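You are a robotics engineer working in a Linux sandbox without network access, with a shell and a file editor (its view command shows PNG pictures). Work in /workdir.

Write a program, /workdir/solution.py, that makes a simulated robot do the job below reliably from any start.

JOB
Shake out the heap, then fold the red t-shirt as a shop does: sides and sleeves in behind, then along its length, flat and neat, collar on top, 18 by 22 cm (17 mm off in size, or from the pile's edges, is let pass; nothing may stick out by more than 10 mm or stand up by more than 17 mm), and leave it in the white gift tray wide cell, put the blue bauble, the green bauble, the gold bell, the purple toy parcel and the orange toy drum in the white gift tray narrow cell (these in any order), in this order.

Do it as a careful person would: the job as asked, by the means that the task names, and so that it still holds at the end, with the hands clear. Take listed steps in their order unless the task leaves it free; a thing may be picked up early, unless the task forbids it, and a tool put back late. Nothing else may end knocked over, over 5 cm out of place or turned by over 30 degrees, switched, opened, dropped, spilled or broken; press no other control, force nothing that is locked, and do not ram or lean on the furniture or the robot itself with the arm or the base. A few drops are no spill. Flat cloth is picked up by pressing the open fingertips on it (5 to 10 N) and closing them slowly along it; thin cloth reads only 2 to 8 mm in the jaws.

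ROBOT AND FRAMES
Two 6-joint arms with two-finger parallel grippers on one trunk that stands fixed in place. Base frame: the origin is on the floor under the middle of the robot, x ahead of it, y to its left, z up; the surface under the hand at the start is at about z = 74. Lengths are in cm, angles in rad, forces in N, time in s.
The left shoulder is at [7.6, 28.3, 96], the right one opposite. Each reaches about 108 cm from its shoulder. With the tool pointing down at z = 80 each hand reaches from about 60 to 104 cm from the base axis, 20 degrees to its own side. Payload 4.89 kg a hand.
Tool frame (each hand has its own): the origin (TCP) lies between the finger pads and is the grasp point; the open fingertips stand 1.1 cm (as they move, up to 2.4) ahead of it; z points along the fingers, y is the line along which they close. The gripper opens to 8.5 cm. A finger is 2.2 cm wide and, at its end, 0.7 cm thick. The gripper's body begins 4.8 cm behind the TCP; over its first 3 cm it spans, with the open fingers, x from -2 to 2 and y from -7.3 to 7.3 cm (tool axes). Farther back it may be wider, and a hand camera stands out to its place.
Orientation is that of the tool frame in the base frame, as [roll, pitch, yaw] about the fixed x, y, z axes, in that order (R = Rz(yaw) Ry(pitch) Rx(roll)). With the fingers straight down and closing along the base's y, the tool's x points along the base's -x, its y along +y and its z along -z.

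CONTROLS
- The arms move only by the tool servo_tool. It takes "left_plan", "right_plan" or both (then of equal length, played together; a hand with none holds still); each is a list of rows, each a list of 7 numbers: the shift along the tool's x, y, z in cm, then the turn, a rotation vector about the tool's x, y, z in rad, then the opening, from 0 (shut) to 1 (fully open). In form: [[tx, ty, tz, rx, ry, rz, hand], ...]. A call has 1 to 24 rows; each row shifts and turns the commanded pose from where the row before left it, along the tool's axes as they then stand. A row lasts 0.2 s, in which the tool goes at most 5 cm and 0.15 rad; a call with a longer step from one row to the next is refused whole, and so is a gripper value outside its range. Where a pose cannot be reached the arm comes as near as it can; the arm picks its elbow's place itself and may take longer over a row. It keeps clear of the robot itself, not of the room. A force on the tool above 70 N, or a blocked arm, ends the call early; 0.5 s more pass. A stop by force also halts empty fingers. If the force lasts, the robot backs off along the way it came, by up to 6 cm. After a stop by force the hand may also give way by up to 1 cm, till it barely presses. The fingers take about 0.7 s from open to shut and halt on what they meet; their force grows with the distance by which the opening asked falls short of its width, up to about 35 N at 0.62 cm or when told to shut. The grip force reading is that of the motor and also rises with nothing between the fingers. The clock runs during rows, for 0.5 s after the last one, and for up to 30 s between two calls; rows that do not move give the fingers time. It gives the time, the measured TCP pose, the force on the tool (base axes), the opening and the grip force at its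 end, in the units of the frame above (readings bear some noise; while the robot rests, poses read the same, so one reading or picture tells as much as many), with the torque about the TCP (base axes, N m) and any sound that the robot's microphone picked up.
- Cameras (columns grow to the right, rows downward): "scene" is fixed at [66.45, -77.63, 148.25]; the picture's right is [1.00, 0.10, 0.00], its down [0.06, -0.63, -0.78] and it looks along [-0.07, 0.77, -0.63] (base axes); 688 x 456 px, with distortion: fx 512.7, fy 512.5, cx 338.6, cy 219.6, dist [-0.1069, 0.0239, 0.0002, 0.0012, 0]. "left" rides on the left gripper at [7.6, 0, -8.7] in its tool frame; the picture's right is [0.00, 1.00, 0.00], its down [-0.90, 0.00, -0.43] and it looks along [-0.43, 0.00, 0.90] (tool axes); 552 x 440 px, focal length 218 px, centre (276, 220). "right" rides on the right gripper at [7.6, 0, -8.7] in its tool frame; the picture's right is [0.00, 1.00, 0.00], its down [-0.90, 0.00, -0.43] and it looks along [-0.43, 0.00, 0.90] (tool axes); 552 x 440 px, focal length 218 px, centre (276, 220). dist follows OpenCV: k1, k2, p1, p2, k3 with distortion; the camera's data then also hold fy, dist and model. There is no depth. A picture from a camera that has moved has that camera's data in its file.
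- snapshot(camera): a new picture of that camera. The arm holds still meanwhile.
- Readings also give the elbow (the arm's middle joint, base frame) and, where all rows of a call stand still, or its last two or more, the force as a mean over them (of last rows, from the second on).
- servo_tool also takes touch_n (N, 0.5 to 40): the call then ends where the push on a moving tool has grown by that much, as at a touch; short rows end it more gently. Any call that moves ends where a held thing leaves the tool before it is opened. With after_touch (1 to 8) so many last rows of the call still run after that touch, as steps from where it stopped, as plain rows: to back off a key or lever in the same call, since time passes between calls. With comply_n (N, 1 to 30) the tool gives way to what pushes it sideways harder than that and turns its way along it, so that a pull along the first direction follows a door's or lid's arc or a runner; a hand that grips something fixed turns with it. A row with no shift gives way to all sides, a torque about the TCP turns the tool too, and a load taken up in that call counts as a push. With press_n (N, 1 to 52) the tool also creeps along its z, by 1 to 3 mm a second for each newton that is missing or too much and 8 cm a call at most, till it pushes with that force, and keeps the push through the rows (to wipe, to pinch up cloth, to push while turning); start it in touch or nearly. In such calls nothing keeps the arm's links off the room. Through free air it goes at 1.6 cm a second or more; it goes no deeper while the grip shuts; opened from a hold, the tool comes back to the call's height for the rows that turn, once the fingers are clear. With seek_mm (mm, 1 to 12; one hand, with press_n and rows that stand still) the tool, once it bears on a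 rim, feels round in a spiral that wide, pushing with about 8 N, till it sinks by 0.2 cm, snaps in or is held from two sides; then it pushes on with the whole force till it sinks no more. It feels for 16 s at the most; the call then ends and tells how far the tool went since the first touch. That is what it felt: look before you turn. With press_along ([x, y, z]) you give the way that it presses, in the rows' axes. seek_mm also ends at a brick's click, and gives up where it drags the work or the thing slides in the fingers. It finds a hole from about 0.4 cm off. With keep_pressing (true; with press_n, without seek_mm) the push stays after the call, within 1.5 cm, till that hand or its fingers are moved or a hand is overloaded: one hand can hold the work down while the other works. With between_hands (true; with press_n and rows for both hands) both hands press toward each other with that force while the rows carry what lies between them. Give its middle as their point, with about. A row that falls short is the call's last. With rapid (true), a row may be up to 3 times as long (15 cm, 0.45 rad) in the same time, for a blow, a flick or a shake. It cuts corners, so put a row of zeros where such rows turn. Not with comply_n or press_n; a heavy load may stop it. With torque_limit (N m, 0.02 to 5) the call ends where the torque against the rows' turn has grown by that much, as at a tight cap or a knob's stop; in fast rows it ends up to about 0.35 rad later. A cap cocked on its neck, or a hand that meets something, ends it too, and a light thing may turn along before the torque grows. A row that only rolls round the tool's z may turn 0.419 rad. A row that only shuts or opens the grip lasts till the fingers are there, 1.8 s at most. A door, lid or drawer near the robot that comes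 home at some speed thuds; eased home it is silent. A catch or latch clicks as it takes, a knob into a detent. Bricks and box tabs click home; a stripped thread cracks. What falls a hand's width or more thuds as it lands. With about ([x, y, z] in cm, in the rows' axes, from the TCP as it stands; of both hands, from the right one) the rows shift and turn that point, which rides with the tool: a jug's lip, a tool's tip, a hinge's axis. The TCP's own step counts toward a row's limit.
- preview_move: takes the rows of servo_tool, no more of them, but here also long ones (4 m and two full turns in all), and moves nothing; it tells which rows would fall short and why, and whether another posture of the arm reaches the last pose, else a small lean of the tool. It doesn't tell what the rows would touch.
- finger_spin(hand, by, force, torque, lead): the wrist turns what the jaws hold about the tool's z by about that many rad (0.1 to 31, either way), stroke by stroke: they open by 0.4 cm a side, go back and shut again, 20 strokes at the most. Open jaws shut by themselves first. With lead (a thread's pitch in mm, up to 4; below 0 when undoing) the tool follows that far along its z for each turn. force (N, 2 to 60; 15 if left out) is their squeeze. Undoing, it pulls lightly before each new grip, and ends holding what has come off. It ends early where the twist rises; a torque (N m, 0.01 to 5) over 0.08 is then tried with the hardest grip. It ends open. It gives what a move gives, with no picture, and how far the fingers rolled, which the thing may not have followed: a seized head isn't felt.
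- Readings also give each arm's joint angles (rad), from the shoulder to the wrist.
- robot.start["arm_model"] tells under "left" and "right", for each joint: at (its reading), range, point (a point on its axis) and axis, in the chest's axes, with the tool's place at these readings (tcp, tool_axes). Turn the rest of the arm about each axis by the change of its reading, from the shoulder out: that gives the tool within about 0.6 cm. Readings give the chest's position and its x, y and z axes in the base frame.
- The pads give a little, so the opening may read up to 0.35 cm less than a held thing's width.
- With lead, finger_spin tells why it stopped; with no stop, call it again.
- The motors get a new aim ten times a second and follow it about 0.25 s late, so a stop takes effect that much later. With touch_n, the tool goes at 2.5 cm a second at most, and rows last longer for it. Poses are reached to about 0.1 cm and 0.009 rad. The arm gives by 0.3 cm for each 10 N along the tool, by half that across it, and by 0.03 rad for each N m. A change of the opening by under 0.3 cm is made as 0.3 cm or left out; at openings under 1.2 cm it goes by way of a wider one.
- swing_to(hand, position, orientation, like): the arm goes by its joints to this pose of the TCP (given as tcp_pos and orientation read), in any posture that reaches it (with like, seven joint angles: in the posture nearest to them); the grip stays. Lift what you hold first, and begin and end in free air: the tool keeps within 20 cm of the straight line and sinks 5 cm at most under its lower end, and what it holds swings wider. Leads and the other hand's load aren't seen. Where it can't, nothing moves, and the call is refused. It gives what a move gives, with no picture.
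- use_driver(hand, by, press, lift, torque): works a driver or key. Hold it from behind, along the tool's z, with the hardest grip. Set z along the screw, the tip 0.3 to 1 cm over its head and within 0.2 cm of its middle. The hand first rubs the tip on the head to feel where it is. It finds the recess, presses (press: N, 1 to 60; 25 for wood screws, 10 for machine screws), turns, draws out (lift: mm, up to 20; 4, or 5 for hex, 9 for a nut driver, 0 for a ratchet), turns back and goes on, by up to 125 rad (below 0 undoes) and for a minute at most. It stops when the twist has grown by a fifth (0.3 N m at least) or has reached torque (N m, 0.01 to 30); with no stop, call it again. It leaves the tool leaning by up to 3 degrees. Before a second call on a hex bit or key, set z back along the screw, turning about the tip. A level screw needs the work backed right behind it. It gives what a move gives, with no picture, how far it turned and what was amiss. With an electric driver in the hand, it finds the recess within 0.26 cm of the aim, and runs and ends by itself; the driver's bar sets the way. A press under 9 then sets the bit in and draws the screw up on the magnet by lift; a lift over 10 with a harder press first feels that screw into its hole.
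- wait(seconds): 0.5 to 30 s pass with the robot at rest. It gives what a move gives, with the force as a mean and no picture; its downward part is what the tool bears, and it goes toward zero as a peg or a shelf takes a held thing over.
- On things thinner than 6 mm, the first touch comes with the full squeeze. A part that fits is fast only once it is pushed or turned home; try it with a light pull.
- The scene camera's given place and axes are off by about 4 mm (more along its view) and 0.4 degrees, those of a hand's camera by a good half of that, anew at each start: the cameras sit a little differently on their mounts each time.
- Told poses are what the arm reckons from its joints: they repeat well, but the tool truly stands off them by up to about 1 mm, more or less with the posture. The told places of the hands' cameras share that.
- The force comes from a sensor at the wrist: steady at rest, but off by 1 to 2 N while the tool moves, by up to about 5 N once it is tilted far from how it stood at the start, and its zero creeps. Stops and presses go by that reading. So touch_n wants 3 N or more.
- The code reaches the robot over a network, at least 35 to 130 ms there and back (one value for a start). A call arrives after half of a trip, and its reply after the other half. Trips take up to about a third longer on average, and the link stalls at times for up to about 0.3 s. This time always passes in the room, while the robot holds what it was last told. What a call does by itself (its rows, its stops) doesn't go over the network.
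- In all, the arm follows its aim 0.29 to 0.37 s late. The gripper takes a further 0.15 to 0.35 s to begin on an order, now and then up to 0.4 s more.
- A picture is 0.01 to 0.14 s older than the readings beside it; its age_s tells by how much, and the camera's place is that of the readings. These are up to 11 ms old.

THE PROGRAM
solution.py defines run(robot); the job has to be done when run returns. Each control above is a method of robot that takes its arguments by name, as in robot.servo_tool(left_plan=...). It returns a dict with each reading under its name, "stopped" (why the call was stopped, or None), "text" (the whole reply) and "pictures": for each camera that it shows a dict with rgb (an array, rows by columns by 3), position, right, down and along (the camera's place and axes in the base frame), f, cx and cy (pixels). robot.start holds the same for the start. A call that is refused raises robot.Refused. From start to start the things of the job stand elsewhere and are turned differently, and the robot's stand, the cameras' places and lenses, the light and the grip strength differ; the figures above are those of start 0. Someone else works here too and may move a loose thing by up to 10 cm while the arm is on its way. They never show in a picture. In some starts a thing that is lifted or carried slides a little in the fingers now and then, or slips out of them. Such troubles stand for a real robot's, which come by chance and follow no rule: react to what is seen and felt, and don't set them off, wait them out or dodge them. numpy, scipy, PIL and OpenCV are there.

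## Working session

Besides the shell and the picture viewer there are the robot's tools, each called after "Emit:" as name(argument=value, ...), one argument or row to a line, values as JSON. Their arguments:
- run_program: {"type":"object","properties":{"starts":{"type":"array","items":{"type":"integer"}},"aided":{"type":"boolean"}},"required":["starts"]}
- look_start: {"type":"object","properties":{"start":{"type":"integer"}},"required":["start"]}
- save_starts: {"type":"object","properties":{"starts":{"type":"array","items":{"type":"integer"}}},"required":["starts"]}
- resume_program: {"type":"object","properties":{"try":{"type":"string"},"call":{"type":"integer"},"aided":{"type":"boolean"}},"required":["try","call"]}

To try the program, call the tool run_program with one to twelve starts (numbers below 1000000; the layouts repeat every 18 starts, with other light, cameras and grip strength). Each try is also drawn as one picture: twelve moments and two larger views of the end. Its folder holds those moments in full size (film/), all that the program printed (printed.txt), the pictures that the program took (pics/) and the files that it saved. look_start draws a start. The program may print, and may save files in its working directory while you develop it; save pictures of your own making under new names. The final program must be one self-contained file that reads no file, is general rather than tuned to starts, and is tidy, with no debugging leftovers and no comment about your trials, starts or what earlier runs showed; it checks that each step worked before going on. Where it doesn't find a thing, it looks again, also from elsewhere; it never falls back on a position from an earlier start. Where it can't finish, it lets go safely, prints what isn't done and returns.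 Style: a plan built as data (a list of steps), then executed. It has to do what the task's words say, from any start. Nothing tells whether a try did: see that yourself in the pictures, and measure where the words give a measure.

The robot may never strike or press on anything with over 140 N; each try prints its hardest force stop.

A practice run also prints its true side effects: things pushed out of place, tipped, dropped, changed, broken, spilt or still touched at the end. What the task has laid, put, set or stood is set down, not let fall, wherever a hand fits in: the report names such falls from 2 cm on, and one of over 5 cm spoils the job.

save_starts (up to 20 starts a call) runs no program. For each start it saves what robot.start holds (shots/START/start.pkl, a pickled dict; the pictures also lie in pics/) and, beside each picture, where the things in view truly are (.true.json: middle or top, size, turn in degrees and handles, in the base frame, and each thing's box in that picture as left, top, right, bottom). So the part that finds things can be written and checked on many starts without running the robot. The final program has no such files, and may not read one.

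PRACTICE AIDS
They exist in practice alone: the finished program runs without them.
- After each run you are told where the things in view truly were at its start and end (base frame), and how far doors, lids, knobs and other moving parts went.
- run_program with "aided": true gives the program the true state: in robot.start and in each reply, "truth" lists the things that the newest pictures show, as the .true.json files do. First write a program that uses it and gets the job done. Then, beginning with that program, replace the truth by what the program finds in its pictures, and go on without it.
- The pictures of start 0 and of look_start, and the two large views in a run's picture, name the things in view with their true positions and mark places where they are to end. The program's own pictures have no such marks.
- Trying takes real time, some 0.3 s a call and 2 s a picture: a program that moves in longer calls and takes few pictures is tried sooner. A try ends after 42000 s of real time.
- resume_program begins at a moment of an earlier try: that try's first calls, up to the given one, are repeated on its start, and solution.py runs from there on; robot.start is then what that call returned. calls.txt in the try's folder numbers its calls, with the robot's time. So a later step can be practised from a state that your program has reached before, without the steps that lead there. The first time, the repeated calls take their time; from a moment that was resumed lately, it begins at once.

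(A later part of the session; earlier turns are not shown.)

View /workdir/pics/m.png

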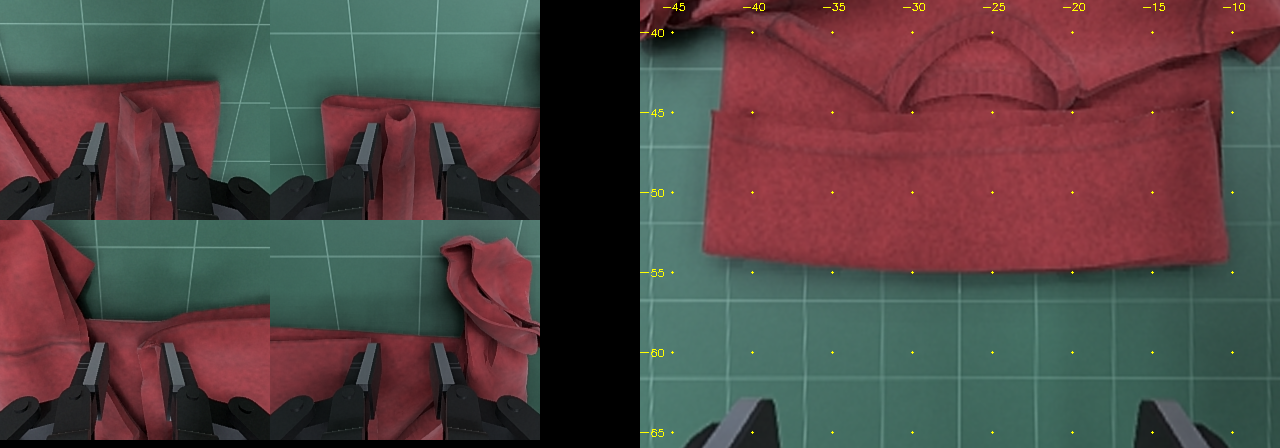

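```bash
cd /workdir; ls; ls dev runs; cat dev/base.py; cat dev/common.py
```

```text
dev
pics
runs
shots
solution.py
start0
dev:
base.py
common.py
e1.py
e10.py
e11.py
e12.py
e2.py
e3.py
e4.py
e5.py
e6.py
e7.py
e8.py
e9.py
mont.py
see5.py
tools.py
which.py

runs:
002_start0
003_start0
003_start1
003_start3
003_start4
004_start0
004_start1
004_start4
005_start0
006_start0
007_start0
008_start0
008_start10
008_start2
008_start4
008_start5
008_start7
008_start8
008_start9
009_start0
010_start0
011_start0
012_start0
013_start0
014_start0
015_start0
import time
import numpy as np
import cv2
from scipy.spatial.transform import Rotation as Rot

HANDS = ("left", "right")
DOWN = np.diag([-1.0, 1.0, -1.0])


def rz(a):
    return Rot.from_rotvec([0, 0, a]).as_matrix()


def tool(yaw=0.0, pitch=0.0, roll=0.0):
    """fingers down; pitch>0 swings the fingertips toward the tool's -x (away from the camera side)"""
    return rz(yaw) @ DOWN @ Rot.from_rotvec([0, -pitch, 0]).as_matrix() @ Rot.from_rotvec([roll, 0, 0]).as_matrix()


class Rig:
    def __init__(self, robot):
        self.robot = robot
        self.last = robot.start
        self.grip = {h: min(1.0, max(0.0, self.last[h + "_opening"] / 8.5)) for h in HANDS}
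        for h in HANDS:
            if self.last[h + "_grip_force"] > 5 and self.grip[h] < 0.2:
                self.grip[h] = 0.0

    def pos(self, h):
        return np.array(self.last[h + "_tcp_pos"], float)

    def rot(self, h):
        return Rot.from_euler("xyz", self.last[h + "_orientation"]).as_matrix()

    def rows(self, ways, step=5.0, turn=0.14):
        n = len(next(iter(ways.values())))
        cur = {h: (self.pos(h), self.rot(h), self.grip[h]) for h in ways}
        out = {h: [] for h in ways}
        for i in range(n):
            goal = {}
            k = 1
            for h in ways:
                p, R, g = (list(ways[h][i]) + [None, None])[:3]
                p0, R0, g0 = cur[h]
                goal[h] = (p0 if p is None else np.array(p, float), R0 if R is None else R, g0 if g is None else g)
                k = max(k, int(np.ceil(np.linalg.norm(goal[h][0] - p0) / (step * 0.98))),
                        int(np.ceil(Rot.from_matrix(R0.T @ goal[h][1]).magnitude() / turn)))
            for h in ways:
                p0, R0, g0 = cur[h]
                p, R, g = goal[h]
                w = Rot.from_matrix(R0.T @ R).as_rotvec() / k
                dR = Rot.from_rotvec(w).as_matrix()
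                for j in range(k):
                    out[h].append([*(R0.T @ (p - p0) / k), *w, g0 + (g - g0) * (j + 1) / k])
                    R0 = R0 @ dR
                cur[h] = goal[h]
        return out

    def play(self, rows, **kw):
        n = len(next(iter(rows.values())))
        for i in range(0, n, 24):
            plan = {h + "_plan": [[float(v) for v in r[:6]] + [float(min(1, max(0, r[6])))] for r in rows[h][i:i + 24]] for h in rows}
            self.last = self.robot.servo_tool(**plan, **kw)
            for h in rows:
                self.grip[h] = plan[h + "_plan"][-1][6]
            if self.last["stopped"]:
                log("stopped:", self.last["stopped"][:90])
                break
        return self.last

    def move(self, step=5.0, turn=0.14, opts=None, **ways):
        ways = {h: (w if isinstance(w, list) else [w]) for h, w in ways.items()}
        self.play(self.rows(ways, step, turn), **(opts or {}))
        for h, w in ways.items():
            if not opts and w[-1][0] is not None and np.linalg.norm(self.pos(h) - w[-1][0]) > 1.0:
                log(self.last["text"])
                raise RuntimeError("short %s %s %s" % (h, self.pos(h), w[-1][0]))
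        return self.last

    def fingers(self, n=1, opts=None, **goal):
        rows = {h: [[0] * 6 + [self.grip[h] + (g - self.grip[h]) * (j + 1) / n] for j in range(n)] for h, g in goal.items()}
        return self.play(rows, **(opts or {}))

    def snap(self, cam):
        r = self.robot.snapshot(camera=cam)
        self.last = {**self.last, **r}
        return r["pictures"][cam]

    def say(self, tag):
        r = self.last
        log(tag, "t=%.1f real=%.0f" % (r["clock"], time.time() - T0), *["%s p=%s F=%s o=%.2f g=%.1f |" % (h[0], r[h + "_tcp_pos"], r[h + "_contact_force"], r[h + "_opening"], r[h + "_grip_force"]) for h in HANDS])
        for t in r.get("truth", []) or []:
            if t["name"] == "red t-shirt":
                log("    truth", {k: v for k, v in t.items() if k in ("own_corners", "neck", "top_z", "lies_open")})

T0 = time.time()
def log(*a):
    with open("log.txt", "a") as f:
        print(*a, file=f)


def stretch(h, p, R):
    """Distance from the shoulder to the first wrist joint (11.8 to 81.7 cm are possible)."""
    s = 1.0 if h == "left" else -1.0
    w = np.array(p, float) - 24.2 * R[:, 2] - (6.0, 42.0 * s, 96.0)
    r = np.hypot(w[0], w[1])
    if r < 13.5:
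        return 0.0
    a = np.arctan2(w[1], w[0]) + s * np.arcsin(13.4 / r)
    out, side = np.array([np.cos(a), np.sin(a), 0]), np.array([-np.sin(a), np.cos(a), 0])
    a5 = np.cross(R[:, 2], side)
    a5 /= np.linalg.norm(a5)
    j4 = w - 10.0 * a5
    return float(np.hypot(j4 @ out, j4[2]))
def thing(g, n):
    return [t for t in g.last["truth"] if t["name"] == n][0]

def tip_z(R, ahead=2.4):
    """TCP height over the table at which the fingertips touch."""
    return 74.0 + ahead * -R[2, 2] + 1.1 * abs(R[2, 0])

def tcp_for(p, R, lift=0.0):
    """TCP for the fingertip's lowest edge at p."""
    e = 2.4 * R[:, 2] - 1.1 * np.sign(R[2, 0]) * R[:, 0] * min(1, abs(R[2, 0]) / 0.3)
    return np.array([p[0] - e[0], p[1] - e[1], tip_z(R) + lift])

def pinch2(g, spots, width=3.5, n=5, force=6, above=8, clear=0.9):
    g.move(**{h: [(tcp_for(p, R, above), R, width / 8.5), (tcp_for(p, R, clear),)] for h, (p, R) in spots.items()})
    g.move(**{h: (tcp_for(p, R, -0.6),) for h, (p, R) in spots.items()}, step=0.5, opts=dict(touch_n=4))
    g.say("touch")
    w = width / 8.5
    rows = {h: [[0.003, 0, 0, 0, 0, 0, w]] * 2 + [[0.003, 0, 0, 0, 0, 0, v] for v in list(np.linspace(w, 0.16, n)[1:]) + [0, 0, 0]] for h in spots}
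    g.play(rows, press_n=force)
    g.say("shut")

def look(g, m, z=104):
    g.move(left=[(g.pos("left") + (0, 0, 8),), ((m[0] - 5, m[1] + 40, 105), tool(0), 1)], right=[(g.pos("right") + (0, 0, 8),), ((m[0] + 8, m[1], z), tool(0, -0.3), 1)])
    g.snap("right")
    g.say("look")

def pinch(g, spots, mode, width=3.5, above=8):
    g.move(**{h: [(tcp_for(p, R, above), R, width / 8.5), (tcp_for(p, R, 0.9),)] for h, (p, R) in spots.items()})
    g.move(**{h: (tcp_for(p, R, -0.6),) for h, (p, R) in spots.items()}, step=0.5, opts=dict(touch_n=4))
    g.say("touch")
    w = width / 8.5
    if mode == 0:
        g.play({h: [[0] * 6 + [0]] for h in spots}, press_n=6)
    elif mode == 1:
        g.play({h: [[0, 0, 0.1, 0, 0, 0, w * 0.75], [0, 0, -0.02, 0, 0, 0, w * 0.45], [0, 0, -0.02, 0, 0, 0, 0], [0] * 7, [0] * 7] for h in spots})
    else:
        g.play({h: [[0, 0, 0.08, 0, 0, 0, 0], [0] * 7] for h in spots})
    g.say("shut%d" % mode)

def shake(g, axis, amp=5, n=2):
    rows = {}
    for h in HANDS:
        d = g.rot(h).T @ np.array(axis, float) * amp
        one = [[*(k * d), 0, 0, 0, 0] for k in (1, -1)]
        rows[h] = one * (n + 1)
    g.play(rows, rapid=True)

def lay(g, x0, x1, depth, step=4, rapid=False, t0=0, t1=0):
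    s = np.sign(x1 - x0)
    way = [(x0, 76.5 + depth + 2, t0), (x0 + s * 1.5, 76.5 + depth - 2.5, t0), (x1 - 2.5 * s, 80, t1), (x1, 77.3, t1)]
    ys = {h: g.pos(h)[1] for h in HANDS}
    yaw = {h: np.arctan2(-g.rot(h)[0, 1], g.rot(h)[1, 1]) for h in HANDS}
    W = {h: [((x, ys[h], z), Rot.from_rotvec([0, -t, 0]).as_matrix() @ tool(yaw[h])) for x, z, t in way] for h in HANDS}
    if rapid:
        g.move(**{h: W[h][:1] for h in HANDS})
        g.move(step=step, opts=dict(rapid=True), **{h: W[h][1:] for h in HANDS})
    else:
        g.move(step=step, **W)
    g.say("down")
    g.fingers(left=0.4, right=0.4)


def grab(g, spots, width=2.5, above=6):
    g.move(**{h: [(tcp_for(p, R, above), R, width / 8.5), (tcp_for(p, R, 0.9),)] for h, (p, R) in spots.items()})
    g.move(**{h: (tcp_for(p, R, -0.6),) for h, (p, R) in spots.items()}, step=0.5, opts=dict(touch_n=4))
    g.say("touch")
    g.play({h: [[0] * 6 + [0]] for h in spots}, press_n=6)
    g.say("shut")

def flip(g, spots, ends, height, turn=None, n=8, drop=1.0):
    ways = {}
    for h, (p, R) in spots.items():
        p, e = np.array(p, float), np.array(ends[h], float)
        ways[h] = []
        for a in np.linspace(0, np.pi, n + 1)[1:]:
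            Ra = R if turn is None else Rot.from_rotvec(np.array(turn) * a / np.pi).as_matrix() @ R
            ways[h].append((tcp_for(p + (e - p) * (1 - np.cos(a)) / 2, Ra, height[h] * np.sin(a) + drop * a / np.pi), Ra))
    g.move(step=3, **ways)
    g.say("over")

def closeup(g, x, y, z=90):
    g.move(left=[(g.pos("left") + (0, 0, 7),), ((55, 12, 100), tool(0))], right=[(g.pos("right") + (0, 0, 7),), ((x + 6, y, z), tool(0, -0.3), 1)])
    g.snap("right")
    g.say("look")
```

```bash
cd /workdir; cat dev/tools.py dev/mont.py dev/which.py; for i in 5 6 7 12; do echo "#### e$i"; cat dev/e$i.py; done
```

```text
import json,cv2,numpy as np,glob,sys
from mont import mont
def load(f):
    c=json.load(open(f.replace('.png','.json')))
    c={k:(np.array(v) if isinstance(v,list) else v) for k,v in c.items()}
    c['rgb']=cv2.imread(f)[:,:,::-1].copy()
    return c
def project(c,P):
    d=np.asarray(P,float)-c['position']
    z=d@c['along']; x=d@c['right']/z; y=d@c['down']/z
    if 'dist' in c:
        k1,k2,p1,p2,k3=c['dist']; r=x*x+y*y; f=1+k1*r+k2*r*r+k3*r**3
        x,y=x*f+2*p1*x*y+p2*(r+2*x*x), y*f+p1*(r+2*y*y)+2*p2*x*y
    return np.stack([c['cx']+c['f']*x,c['cy']+c.get('fy',c['f'])*y],-1)
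def ortho(c,x0,x1,y0,y1,s=10,z=74.3,grid=True):
    X,Y=np.meshgrid(x0+np.arange(int((x1-x0)*s))/s,y0+np.arange(int((y1-y0)*s))/s,indexing='ij')
    uv=project(c,np.stack([X,Y,X*0+z],-1)).astype(np.float32)-0.5
    im=cv2.remap(c['rgb'][:,:,::-1].copy(),uv[...,0],uv[...,1],cv2.INTER_CUBIC)
    if grid:
        for x in range(int(np.ceil(x0/5))*5,int(x1),5):
            cv2.line(im,(0,int((x-x0)*s)),(8,int((x-x0)*s)),(0,255,255)); cv2.putText(im,str(x),(10,int((x-x0)*s)+4),0,0.35,(0,255,255))
            for y in range(int(np.ceil(y0/5))*5,int(y1),5): cv2.circle(im,(int((y-y0)*s),int((x-x0)*s)),1,(0,255,255),-1)
        for y in range(int(np.ceil(y0/5))*5,int(y1),5): cv2.putText(im,str(y),(int((y-y0)*s)-10,10),0,0.35,(0,255,255))
    return im
import sys,cv2,numpy as np,os
def mont(files,out='pics/m.png',cols=3,scale=1.0):
    ims=[]
    for f in files:
        im=cv2.imread(f) if isinstance(f,str) else f
        if scale!=1: im=cv2.resize(im,None,fx=scale,fy=scale,interpolation=cv2.INTER_AREA if scale<1 else cv2.INTER_CUBIC)
        if isinstance(f,str): im=cv2.putText(im.copy(),'/'.join(f.split('/')[-3:]).replace('/pics','').replace('.png',''),(4,14),0,0.45,(0,255,255),1)
        ims.append(im)
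    H=max(i.shape[0] for i in ims);W=max(i.shape[1] for i in ims)
    cols=min(cols,len(ims)); rows=-(-len(ims)//cols)
    M=np.zeros((rows*H,cols*W,3),np.uint8)
    for k,i in enumerate(ims): M[k//cols*H:k//cols*H+i.shape[0],k%cols*W:k%cols*W+i.shape[1]]=i
    cv2.imwrite(out,M)
if __name__=='__main__':
    mont(sys.argv[3:],cols=int(sys.argv[1]),scale=float(sys.argv[2]))
SIG = {0: ([59.19, 34.56, 97.62], [54.92, -10.91, 108.08]), 1: ([62.29, 35.21, 100.83], [55.2, -9.97, 97.87]), 2: ([52.35, 47.99, 101.88], [55.07, -10.32, 102.8]), 3: ([64.5, 36.62, 108.1], [55.08, -10.38, 107.63]), 4: ([61.52, 40.16, 107.55], [55.49, -7.99, 102.36]), 5: ([44.08, 40.05, 107.03], [55.72, -6.15, 105.33]), 6: ([65.51, 45.2, 101.83], [55.65, -5.83, 107.99]), 7: ([52.38, 32.98, 99.07], [54.8, -12.03, 98.66]), 8: ([50.72, 55.32, 105.01], [55.55, -7.15, 104.99]), 9: ([54.41, 46.53, 98.5], [55.96, -3.51, 98.11]), 10: ([61.54, 45.32, 107.68], [55.94, -3.04, 100.25]), 11: ([66.46, 14.67, 98.47], [62.62, -41.09, 103.14]), 12: ([64.53, 37.37, 107.04], [53.8, -15.86, 103.64]), 13: ([58.56, 29.39, 103.56], [54.24, -27.52, 102.68]), 14: ([52.08, 43.16, 98.51], [59.51, -13.54, 105.7]), 15: ([61.37, 16.19, 101.65], [56.57, -30.48, 107.68]), 16: ([55.47, 36.52, 99.69], [61.9, -19.65, 99.3]), 17: ([70.86, 31.12, 100.89], [53.03, -18.12, 103.6])}
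def which(robot):
    return min(SIG, key=lambda i: np.linalg.norm(np.array(SIG[i]) - [robot.start['left_tcp_pos'], robot.start['right_tcp_pos']]))
#### e5
def run(robot):
    g = Rig(robot)
    m = np.array([55.5, -26])
    pl, pr = (63.0, -14.0), (61.3, -41.3)
    Rl, Rr = tool(0), tool(np.pi / 2)
    g.move(left=[((*pl, 88), Rl, 0.45), ((*pl, 77.2),)], right=[((*pr, 88), Rr, 0.45), ((*pr, 77.2),)])
    g.move(left=((*pl, 75.5),), right=((*pr, 75.5),), step=0.5, opts=dict(touch_n=4))
    g.say("touch")
    g.fingers(n=3, opts=dict(press_n=6), left=0, right=0)
    g.say("shut")
    g.snap("left"); g.snap("right")
    yl, yr = pl[1], pr[1]
    way = [(60, 90), (45, 122)]
    g.move(left=[((x, yl, z),) for x, z in way], right=[((x, yr, z),) for x, z in way])
    g.snap("scene"); g.snap("left")
    g.say("hang")
    way = [(36, 118), (37, 115), (70, 80), (72, 77.3)]
    g.move(left=[((x, yl, z),) for x, z in way], right=[((x, yr, z),) for x, z in way], step=4)
    g.say("down")
    g.fingers(left=0.5, right=0.5)
    g.move(left=[((72, yl, 90),), ((m[0], m[1] + 45, 110), tool(0), 1)], right=[((72, yr, 90),), ((m[0] + 10, m[1], 108), tool(0, -0.3), 1)])
    g.snap("right")
    g.say("flat")
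#### e6
def side(g, spots, line, ends):
    pinch2(g, spots)
    ways = {}
    for h, (p, R) in spots.items():
        r = p[1] - line
        ways[h] = [(tcp_for((p[0], line + r * np.cos(a)), R, 0.8 * abs(r) * np.sin(a) + 0.8 * a / np.pi), R) for a in np.linspace(0, np.pi, 9)[1:]]
    g.move(step=3, **ways)
    g.snap("scene")
    g.say("over")
    g.fingers(left=0.3, right=0.3)

def run(robot):
    g = Rig(robot)
    m = np.array([53, -27])
    g.move(left=((38, -15, 90), tool(-1.3, 0.4)), right=((72, -41, 90), tool(np.pi / 2)))
    side(g, {"left": ((42, -44.5), tool(-1.3, 0.4)), "right": ((70.8, -41.5), tool(np.pi / 2))}, -35.7, None)
    look(g, m)
    g.move(left=((41, -5, 90), tool(0)), right=((72, -13, 90), tool(0)))
    side(g, {"left": ((42, -8.5), tool(0)), "right": ((72.5, -12.5), tool(0))}, -18.3, None)
    look(g, m)
#### e7
def pinch(g, spots, mode, width=3.5, above=8):
    g.move(**{h: [(tcp_for(p, R, above), R, width / 8.5), (tcp_for(p, R, 0.9),)] for h, (p, R) in spots.items()})
    g.move(**{h: (tcp_for(p, R, -0.6),) for h, (p, R) in spots.items()}, step=0.5, opts=dict(touch_n=4))
    g.say("touch")
    w = width / 8.5
    if mode == 0:
        g.play({h: [[0] * 6 + [0]] for h in spots}, press_n=6)
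    elif mode == 1:
        g.play({h: [[0, 0, 0.1, 0, 0, 0, w * 0.75], [0, 0, -0.02, 0, 0, 0, w * 0.45], [0, 0, -0.02, 0, 0, 0, 0], [0] * 7, [0] * 7] for h in spots})
    else:
        g.play({h: [[0, 0, 0.08, 0, 0, 0, 0], [0] * 7] for h in spots})
    g.say("shut%d" % mode)

def shake(g, axis, amp=5, n=2):
    rows = {}
    for h in HANDS:
        d = g.rot(h).T @ np.array(axis, float) * amp
        one = [[*(k * d), 0, 0, 0, 0] for k in (1, -1)]
        rows[h] = one * (n + 1)
    g.play(rows, rapid=True)

def lay(g, x0, x1, depth, step=4, rapid=False, t0=0, t1=0):
    s = np.sign(x1 - x0)
    way = [(x0, 76.5 + depth + 2, t0), (x0 + s * 1.5, 76.5 + depth - 2.5, t0), (x1 - 2.5 * s, 80, t1), (x1, 77.3, t1)]
    ys = {h: g.pos(h)[1] for h in HANDS}
    yaw = {h: np.arctan2(-g.rot(h)[0, 1], g.rot(h)[1, 1]) for h in HANDS}
    W = {h: [((x, ys[h], z), Rot.from_rotvec([0, -t, 0]).as_matrix() @ tool(yaw[h])) for x, z, t in way] for h in HANDS}
    if rapid:
        g.move(**{h: W[h][:1] for h in HANDS})
        g.move(step=step, opts=dict(rapid=True), **{h: W[h][1:] for h in HANDS})
    else:
        g.move(step=step, **W)
    g.say("down")
    g.fingers(left=0.4, right=0.4)

def run(robot):
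    g = Rig(robot)
    k = which(robot)
    v = [0, 2, 8, 9, 5, 7, 10, 4].index(k)
    mode = v % 3
    S = lambda: thing(g, "red t-shirt")
    tray = np.array(thing(g, "white gift tray")["centre"][:2])
    m = tray + (-0.5, -46.5)
    c = np.array(S()["centre"][:2])
    p = np.array(S()["own_corners"][2][:2])
    u = (p - c) / np.linalg.norm(p - c)
    yaw = (np.arctan2(u[1], u[0]) + np.pi / 2) % np.pi - np.pi / 2
    pinch(g, {"right": (p - u, tool(yaw))}, mode)
    g.move(right=[((*p, 90),), ((m[0], m[1] + 15, 128), tool(0))])
    g.move(right=[((m[0], m[1] + 15, 120),), ((m[0], m[1] - 24, 82),)], left=[(None,), ((m[0], m[1] + 20, 100), tool(0, -0.3))], step=4)
    g.snap("left")
    p = np.array(S()["own_corners"][3][:2])
    u = p - np.array(S()["neck"][:2]); u /= np.linalg.norm(u)
    pinch(g, {"left": (p - u, tool(0))}, mode)
    g.move(left=[((*g.pos("left")[:2], 90),), ((m[0] + 5, m[1] + 19, 113),)], right=[((*g.pos("right")[:2], 90),), ((m[0] + 5, m[1] - 19, 113),)])
    g.move(left=((m[0] + 5, m[1] + 26, 113),), right=((m[0] + 5, m[1] - 26, 113),), step=0.5, opts=dict(touch_n=3))
    g.say("stretched")
    lay(g, m[0] + 15, m[0] - 17, 31, t0=0.3)
    look(g, m)
    C = np.array(S()["own_corners"])[:, :2]
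    a, b = sorted(C[:2], key=lambda q: -q[1])
    u = (a - b) / np.linalg.norm(a - b); w = np.array([u[1], -u[0]])
    pinch(g, {"left": (a - 2 * u - 1.3 * w, tool(0)), "right": (b + 2 * u - 1.3 * w, tool(0))}, mode)
    d = (g.pos("left")[1] - g.pos("right")[1]) / 2
    g.move(left=[((a[0] - 3, m[1] + d, 90),), ((m[0] - 10, m[1] + d, 124),)], right=[((a[0] - 3, m[1] - d, 90),), ((m[0] - 10, m[1] - d, 124),)])
    g.snap("scene")
    if v in (1, 5): shake(g, (0, 0, 1), 8)
    if v in (2, 6): shake(g, (1, 0, 0), 8)
    g.snap("scene")
    g.say("hang")
    lay(g, m[0] - 20, m[0] + 15, 40, step=12 if v in (3, 7) else 4, rapid=v in (3, 7))
    look(g, m)
    C = np.array(S()["own_corners"])[:, :2]
    hem = C[:2].mean(0); n = np.array(S()["neck"][:2])
    w = (hem - n) / np.linalg.norm(hem - n); u = np.array([-w[1], w[0]])
    half, down = (13.0, 4.8) if v < 4 else (9.5, 3.2)
    pinch(g, {"left": (n + half * u + down * w, tool(0)), "right": (n - half * u + down * w, tool(0))}, mode)
    g.move(left=[((n[0] + 10, m[1] + half, 90),), ((m[0] + 5, m[1] + half, 118),)], right=[((n[0] + 10, m[1] - half, 90),), ((m[0] + 5, m[1] - half, 118),)])
    if v % 2: shake(g, (0, 0, 1), 8)
    g.snap("scene")
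    g.say("hang2")
    lay(g, m[0] + 16, m[0] - 19, 37, t0=0.4)
    look(g, m)
#### e12
def run(robot):
    g = Rig(robot)
    g.grip = dict(left=0, right=0)
    g.fingers(left=0.35, right=0.35)
    g.snap("left"); g.snap("right")
    g.move(step=1.5, **{h: [((g.pos(h)[0], g.pos(h)[1], 77.3),), ((g.pos(h)[0] - 6, g.pos(h)[1], 77.3),)] for h in HANDS})
    g.say("over")
    g.snap("left"); g.snap("right")
    closeup(g, 52, -27, 95)
```

View /workdir/start0/pics/000_scene.png

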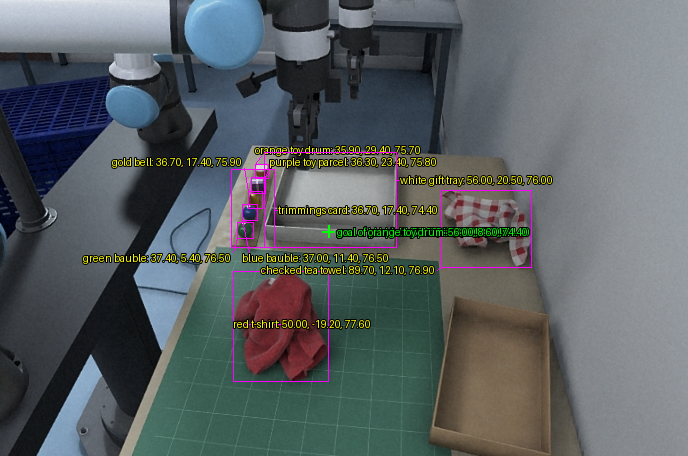

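```bash
cd /workdir; ls runs/004_start0/pics runs/005_start0/pics runs/006_start0/pics runs/008_start4/pics runs/009_start0/pics runs/015_start0/pics; cat runs/008_start4/log.txt | cut -c1-260; cat shots/0/pics/000_scene.true.json | head -c 3000
```

```text
runs/004_start0/pics:
000_left.json
000_left.png
000_right.json
000_right.png
000_scene.json
000_scene.png
008_scene.json
008_scene.png
009_left.json
009_left.png
017_scene.json
017_scene.png
022_right.json
022_right.png
023_scene.json
023_scene.png

runs/005_start0/pics:
018_scene.json
018_scene.png
023_right.json
023_right.png
024_scene.json
024_scene.png
026_right.json
026_right.png

runs/006_start0/pics:
028_right.json
028_right.png
034_left.json
034_left.png
035_right.json
035_right.png
037_scene.json
037_scene.png
038_left.json
038_left.png
043_right.json
043_right.png

runs/008_start4/pics:
000_left.json
000_left.png
000_right.json
000_right.png
000_scene.json
000_scene.png
008_left.json
008_left.png
020_right.json
020_right.png
027_scene.json
027_scene.png
028_scene.json
028_scene.png
034_right.json
034_right.png
042_scene.json
042_scene.png
046_right.json
046_right.png

runs/009_start0/pics:
040_left.json
040_left.png
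045_right.json
045_right.png
048_right.json
048_right.png
050_right.json
050_right.png

runs/015_start0/pics:
041_right.json
041_right.png
043_left.json
043_left.png
044_right.json
044_right.png
046_left.json
046_left.png
047_right.json
047_right.png
050_right.json
050_right.png
stopped: stopped in row 4 (right hand): the force on the tool changed by as much as was asked; the 
touch t=4.2 real=26 l p=[61.52, 40.17, 107.54] F=[0.1, -0.1, 0.1] o=8.53 g=0.1 | r p=[45.72, -17.1, 76.63] F=[-0.1, -0.4, 2.5] o=3.56 g=0.1 |
    truth {'top_z': 86.1, 'own_corners': [[55.2, -25.4, 74.1], [49.9, -25.9, 74.1], [45.3, -16.1, 74.1], [53.4, -32.7, 74.1]], 'lies_open': 0.18, 'neck': [42.3, -24.3, 75.0]}
shut1 t=11.1 real=135 l p=[61.51, 40.16, 107.55] F=[0.1, -0.1, 0.3] o=8.53 g=0.1 | r p=[45.63, -17.13, 76.72] F=[-1.4, 0.1, 7.0] o=0.78 g=2.4 |
    truth {'top_z': 86.1, 'own_corners': [[55.2, -25.4, 74.1], [49.9, -25.8, 74.1], [45.8, -16.7, 74.1], [53.4, -32.7, 74.1]], 'lies_open': 0.18, 'neck': [42.3, -24.3, 75.0]}
stopped: stopped in row 4 (left hand): the force on the tool changed by as much as was asked; the c
touch t=23.1 real=299 l p=[58.98, -15.85, 76.75] F=[0.4, -0.5, 2.1] o=3.47 g=0.0 | r p=[55.75, -54.62, 81.81] F=[0.6, 0.0, 0.2] o=0.31 g=18.2 |
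    truth {'top_z': 80.4, 'own_corners': [[60.1, -21.6, 74.1], [59.9, -24.7, 77.2], [54.5, -54.6, 78.4], [58.8, -14.7, 74.1]], 'lies_open': 0.34, 'neck': [61.2, -34.9, 74.2]}
shut1 t=25.4 real=352 l p=[58.97, -15.85, 76.8] F=[0.9, -0.7, 4.4] o=0.53 g=14.3 | r p=[55.75, -54.61, 81.81] F=[0.9, 0.1, 0.4] o=0.31 g=18.2 |
    truth {'top_z': 80.4, 'own_corners': [[60.1, -21.6, 74.1], [59.9, -24.5, 76.9], [54.5, -54.6, 78.4], [58.9, -15.7, 74.1]], 'lies_open': 0.33, 'neck': [61.2, -34.8, 74.2]}
stopped: stopped in row 8 (left hand): the force on the tool changed by as much as was asked; the c
stretched t=30.6 real=442 l p=[60.53, -9.53, 112.77] F=[0.3, -2.0, -0.3] o=0.53 g=14.8 | r p=[60.49, -52.6, 112.93] F=[0.2, 1.9, 0.9] o=0.31 g=18.4 |
    truth {'top_z': 112.0, 'own_corners': [[58.4, -14.8, 83.7], [60.8, -43.5, 81.7], [59.1, -51.8, 109.8], [60.5, -9.4, 110.1]], 'lies_open': 0.22, 'neck': [64.6, -31.4, 102.2]}
down t=34.6 real=515 l p=[38.48, -9.45, 77.41] F=[0.8, -2.3, 0.7] o=0.53 g=14.3 | r p=[38.47, -52.55, 77.36] F=[-0.2, 1.8, 2.2] o=0.31 g=18.4 |
    truth {'top_z': 77.0, 'own_corners': [[63.3, -13.1, 74.2], [66.7, -42.6, 74.7], [37.1, -51.7, 74.7], [38.4, -9.3, 74.7]], 'lies_open': 0.66, 'neck': [47.9, -30.9, 74.6]}
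look t=39.5 real=548 l p=[50.4, 8.98, 105.02] F=[0.4, -0.4, -0.2] o=8.53 g=0.0 | r p=[63.6, -31.13, 103.91] F=[0.7, -1.4, 1.2] o=8.53 g=0.0 |
    truth {'top_z': 77.2, 'own_corners': [[63.3, -13.1, 74.2], [66.6, -42.7, 74.6], [37.4, -51.3, 74.6], [38.6, -8.9, 74.2]], 'lies_open': 0.68, 'neck': [48.1, -30.8, 74.6]}
stopped: stopped in row 4 (left hand): the force on the tool changed by as much as was asked; the c
touch t=44.3 real=583 l p=[62.15, -15.31, 76.61] F=[-0.1, 0.2, 2.4] o=3.53 g=0.1 | r p=[65.15, -40.82, 76.56] F=[0.1, -0.7, 1.8] o=3.53 g=0.3 |
    truth {'top_z': 77.2, 'own_corners': [[62.9, -13.2, 74.1], [66.7, -42.7, 74.2], [37.4, -51.3, 74.6], [38.6, -8.9, 74.2]], 'lies_open': 0.68, 'neck': [48.1, -30.8, 74.6]}
shut1 t=51.3 real=692 l p=[62.16, -15.35, 76.69] F=[0.0, -0.5, 4.1] o=0.37 g=20.6 | r p=[65.1, -40.81, 76.63] F=[0.6, 0.6, 5.3] o=0.28 g=5.6 |
    truth {'top_z': 77.1, 'own_corners': [[62.9, -14.7, 74.1], [66.5, -41.9, 74.5], [37.4, -51.2, 74.7], [38.6, -8.9, 74.2]], 'lies_open': 0.65, 'neck': [48.3, -30.8, 74.6]}
hang t=55.0 real=731 l p=[45.38, -18.17, 123.69] F=[0.3, -1.2, -0.1] o=0.37 g=20.8 | r p=[45.66, -43.68, 123.81] F=[0.1, 0.3, -0.2] o=0.28 g=5.8 |
    truth {'top_z': 122.5, 'own_corners': [[46.2, -17.8, 120.1], [47.1, -44.4, 120.5], [46.6, -46.5, 88.5], [42.3, -14.2, 90.6]], 'lies_open': 0.18, 'neck': [41.8, -30.1, 82.5]}
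down t=59.0 real=766 l p=[70.54, -18.19, 77.38] F=[-0.2, -0.9, 0.0] o=0.37 g=21.3 | r p=[70.45, -43.88, 77.42] F=[-0.7, 1.1, -0.1] o=0.28 g=5.8 |
    truth {'top_z': 77.2, 'own_corners': [[71.3, -17.5, 74.1], [71.9, -44.5, 74.2], [41.1, -46.2, 74.1], [40.5, -12.2, 74.1]], 'lies_open': 0.83, 'neck': [33.3, -29.7, 74.8]}
look t=63.1 real=779 l p=[50.56, 9.07, 104.93] F=[0.4, -0.1, -0.1] o=8.53 g=0.0 | r p=[63.49, -30.95, 103.92] F=[0.0, -1.5, 1.5] o=8.53 g=0.2 |
    truth {'top_z': 77.1, 'own_corners': [[71.5, -16.5, 74.2], [71.9, -44.5, 74.2], [41.1, -46.2, 74.1], [40.5, -12.2, 74.1]], 'lies_open': 0.84, 'neck': [33.3, -29.7, 74.8]}
stopped: stopped in row 4 (left hand): the force on the tool changed by as much as was asked; the c
touch t=67.2 real=792 l p=[36.67, -20.2, 76.68] F=[0.3, 0.1, 2.6] o=3.53 g=0.1 | r p=[36.36, -39.22, 76.61] F=[0.0, 0.3, 0.5] o=3.53 g=0.1 |
    truth {'top_z': 77.1, 'own_corners': [[71.5, -16.5, 74.2], [71.9, -44.5, 74.2], [41.1, -46.2, 74.1], [40.5, -12.2, 74.1]], 'lies_open': 0.83, 'neck': [33.2, -29.5, 74.7]}
shut1 t=74.4 real=859 l p=[36.63, -20.2, 76.73] F=[0.8, -1.5, 4.5] o=0.37 g=20.5 | r p=[36.42, -39.22, 76.67] F=[0.3, 0.3, 3.7] o=0.59 g=2.5 |
    truth {'top_z': 77.1, 'own_corners': [[71.5, -16.5, 74.2], [71.9, -44.5, 74.2], [41.1, -46.2, 74.1], [40.2, -12.5, 74.1]], 'lies_open': 0.83, 'neck': [32.6, -29.7, 74.2]}
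stopped: stopped in row 2 (right hand): the held thing left the tool; the commanded pose is now the
hang2 t=78.2 real=888 l p=[57.49, -21.49, 112.97] F=[0.0, -0.2, -0.5] o=0.31 g=21.1 | r p=[57.89, -40.71, 121.84] F=[-0.2, 0.0, 0.3] o=0.00 g=14.9 |
    truth {'top_z': 111.8, 'own_corners': [[59.9, -12.7, 75.7], [59.2, -26.0, 74.2], [57.7, -12.4, 77.9], [58.3, -13.2, 102.4]], 'lies_open': 0.11, 'neck': [53.5, -17.1, 102.5]}
down t=79.3 real=893 l p=[59.76, -21.35, 113.25] F=[0.1, -0.4, -0.2] o=0.31 g=21.0 | r p=[61.34, -40.71, 120.27] F=[-0.1, -0.4, 0.1] o=0.00 g=14.4 |
    truth {'top_z': 112.1, 'own_corners': [[61.6, -16.3, 75.3], [60.2, -26.9, 74.2], [58.5, -23.9, 76.2], [59.5, -14.9, 101.5]], 'lies_open': 0.12, 'neck': [55.9, -20.1, 101.5]}
look t=81.7 real=911 l p=[59.61, -21.25, 113.77] F=[0.7, -0.4, 0.0] o=3.44 g=0.1 | r p=[61.32, -40.73, 124.27] F=[0.0, 0.0, -0.2] o=3.41 g=0.0 |
    truth {'top_z': 83.3, 'own_corners': [[62.2, -16.1, 74.2], [60.4, -26.8, 74.2], [58.3, -24.6, 74.8], [61.0, -11.3, 76.4]], 'lies_open': 0.17, 'neck': [55.1, -21.9, 75.9]}
{"time_s": 0.0, "things": [{"name": "white gift tray wide cell", "top": [56.0, 23.6, 74.4], "size": [23.5, 27.5], "yaw": -90.0}, {"name": "red t-shirt", "centre": [50.0, -19.2, 77.6], "corners": [[47.4, -29.7, 74.8], [59.2, -24.9, 77.1], [52.9, -10.1, 74.2], [41.7, -13.5, 75.1]], "top_z": 86.2, "own_corners": [[43.8, -19.6, 74.1], [49.0, -19.1, 74.1], [53.7, -28.8, 74.1], [45.5, -12.3, 74.1]], "lies_open": 0.18, "neck": [56.6, -20.7, 75.0], "box": [233, 271, 328, 381]}, {"name": "blue bauble", "centre": [37.0, 11.4, 76.5], "size": [3.5, 3.5, 4.0], "yaw": -86.0, "tilt": 0, "foot_top_z": [74.5, 78.5], "box": [242, 204, 257, 220]}, {"name": "white gift tray narrow cell", "top": [56.0, 8.6, 74.4], "size": [6.0, 27.5], "yaw":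 -90.0}, {"name": "green bauble", "centre": [37.4, 5.4, 76.5], "size": [3.5, 3.5, 4.0], "yaw": -86.0, "tilt": 0, "foot_top_z": [74.5, 78.5], "box": [237, 222, 253, 238]}, {"name": "gold bell", "centre": [36.7, 17.4, 75.9], "size": [3.2, 3.2, 3.0], "yaw": -86.0, "tilt": 0, "foot_top_z": [74.4, 77.4], "box": [248, 191, 262, 208]}, {"name": "purple toy parcel", "centre": [36.3, 23.4, 75.8], "size": [3.0, 3.0, 2.8], "yaw": -80.0, "tilt": 0, "foot_top_z": [74.4, 77.2], "box": [251, 177, 265, 193]}, {"name": "orange toy drum", "centre": [35.9, 29.4, 75.7], "size": [3.0, 3.0, 2.6], "yaw": -86.0, "tilt": 0, "foot_top_z": [74.4, 77.0], "box": [255, 164, 268, 178]}, {"name": "white gift tray", "centre": [56.0, 20.5, 76.0], "size": [30.4, 28.1, 4.0], "yaw": -90.0, "tilt": 0, "foot_top_z": [74.0, 78.0], "box": [264, 152, 396, 247]}, {"name": "trimmings card", "centre": [36.7, 17.4, 74.4], "size": [30.0, 5.5, 0.8], "yaw": -86.0, "tilt": 0, "foot_top_z": [74.0, 74.8], "box": [231, 169, 274, 247]}, {"name": "checked tea towel", "centre": [89.7, 12.1, 76.9], "corners": [[84.2, 5.4, 75.9], [97.2, 2.0, 74.6], [88.7, 21.5, 74.1], [81.0, 22.6, 76.1]], "top_z": 83.4, "own_corners": [[81.0, 22.6, 76.1], [88.7, 21.5, 74.1], [95.7, 1.6, 74.2], [83.9, 17.1, 80.3]], "lies_open": 0.16, "box": [441, 190, 531, 267]}]}
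```

```bash
cd /workdir; python3 dev/mont.py 3 0.9 runs/004_start0/pics/017_scene.png runs/004_start0/pics/022_right.png runs/005_start0/pics/026_right.png runs/006_start0/pics/037_scene.png runs/006_start0/pics/043_right.png runs/009_start0/pics/050_right.png
```

```text
(no output)
```

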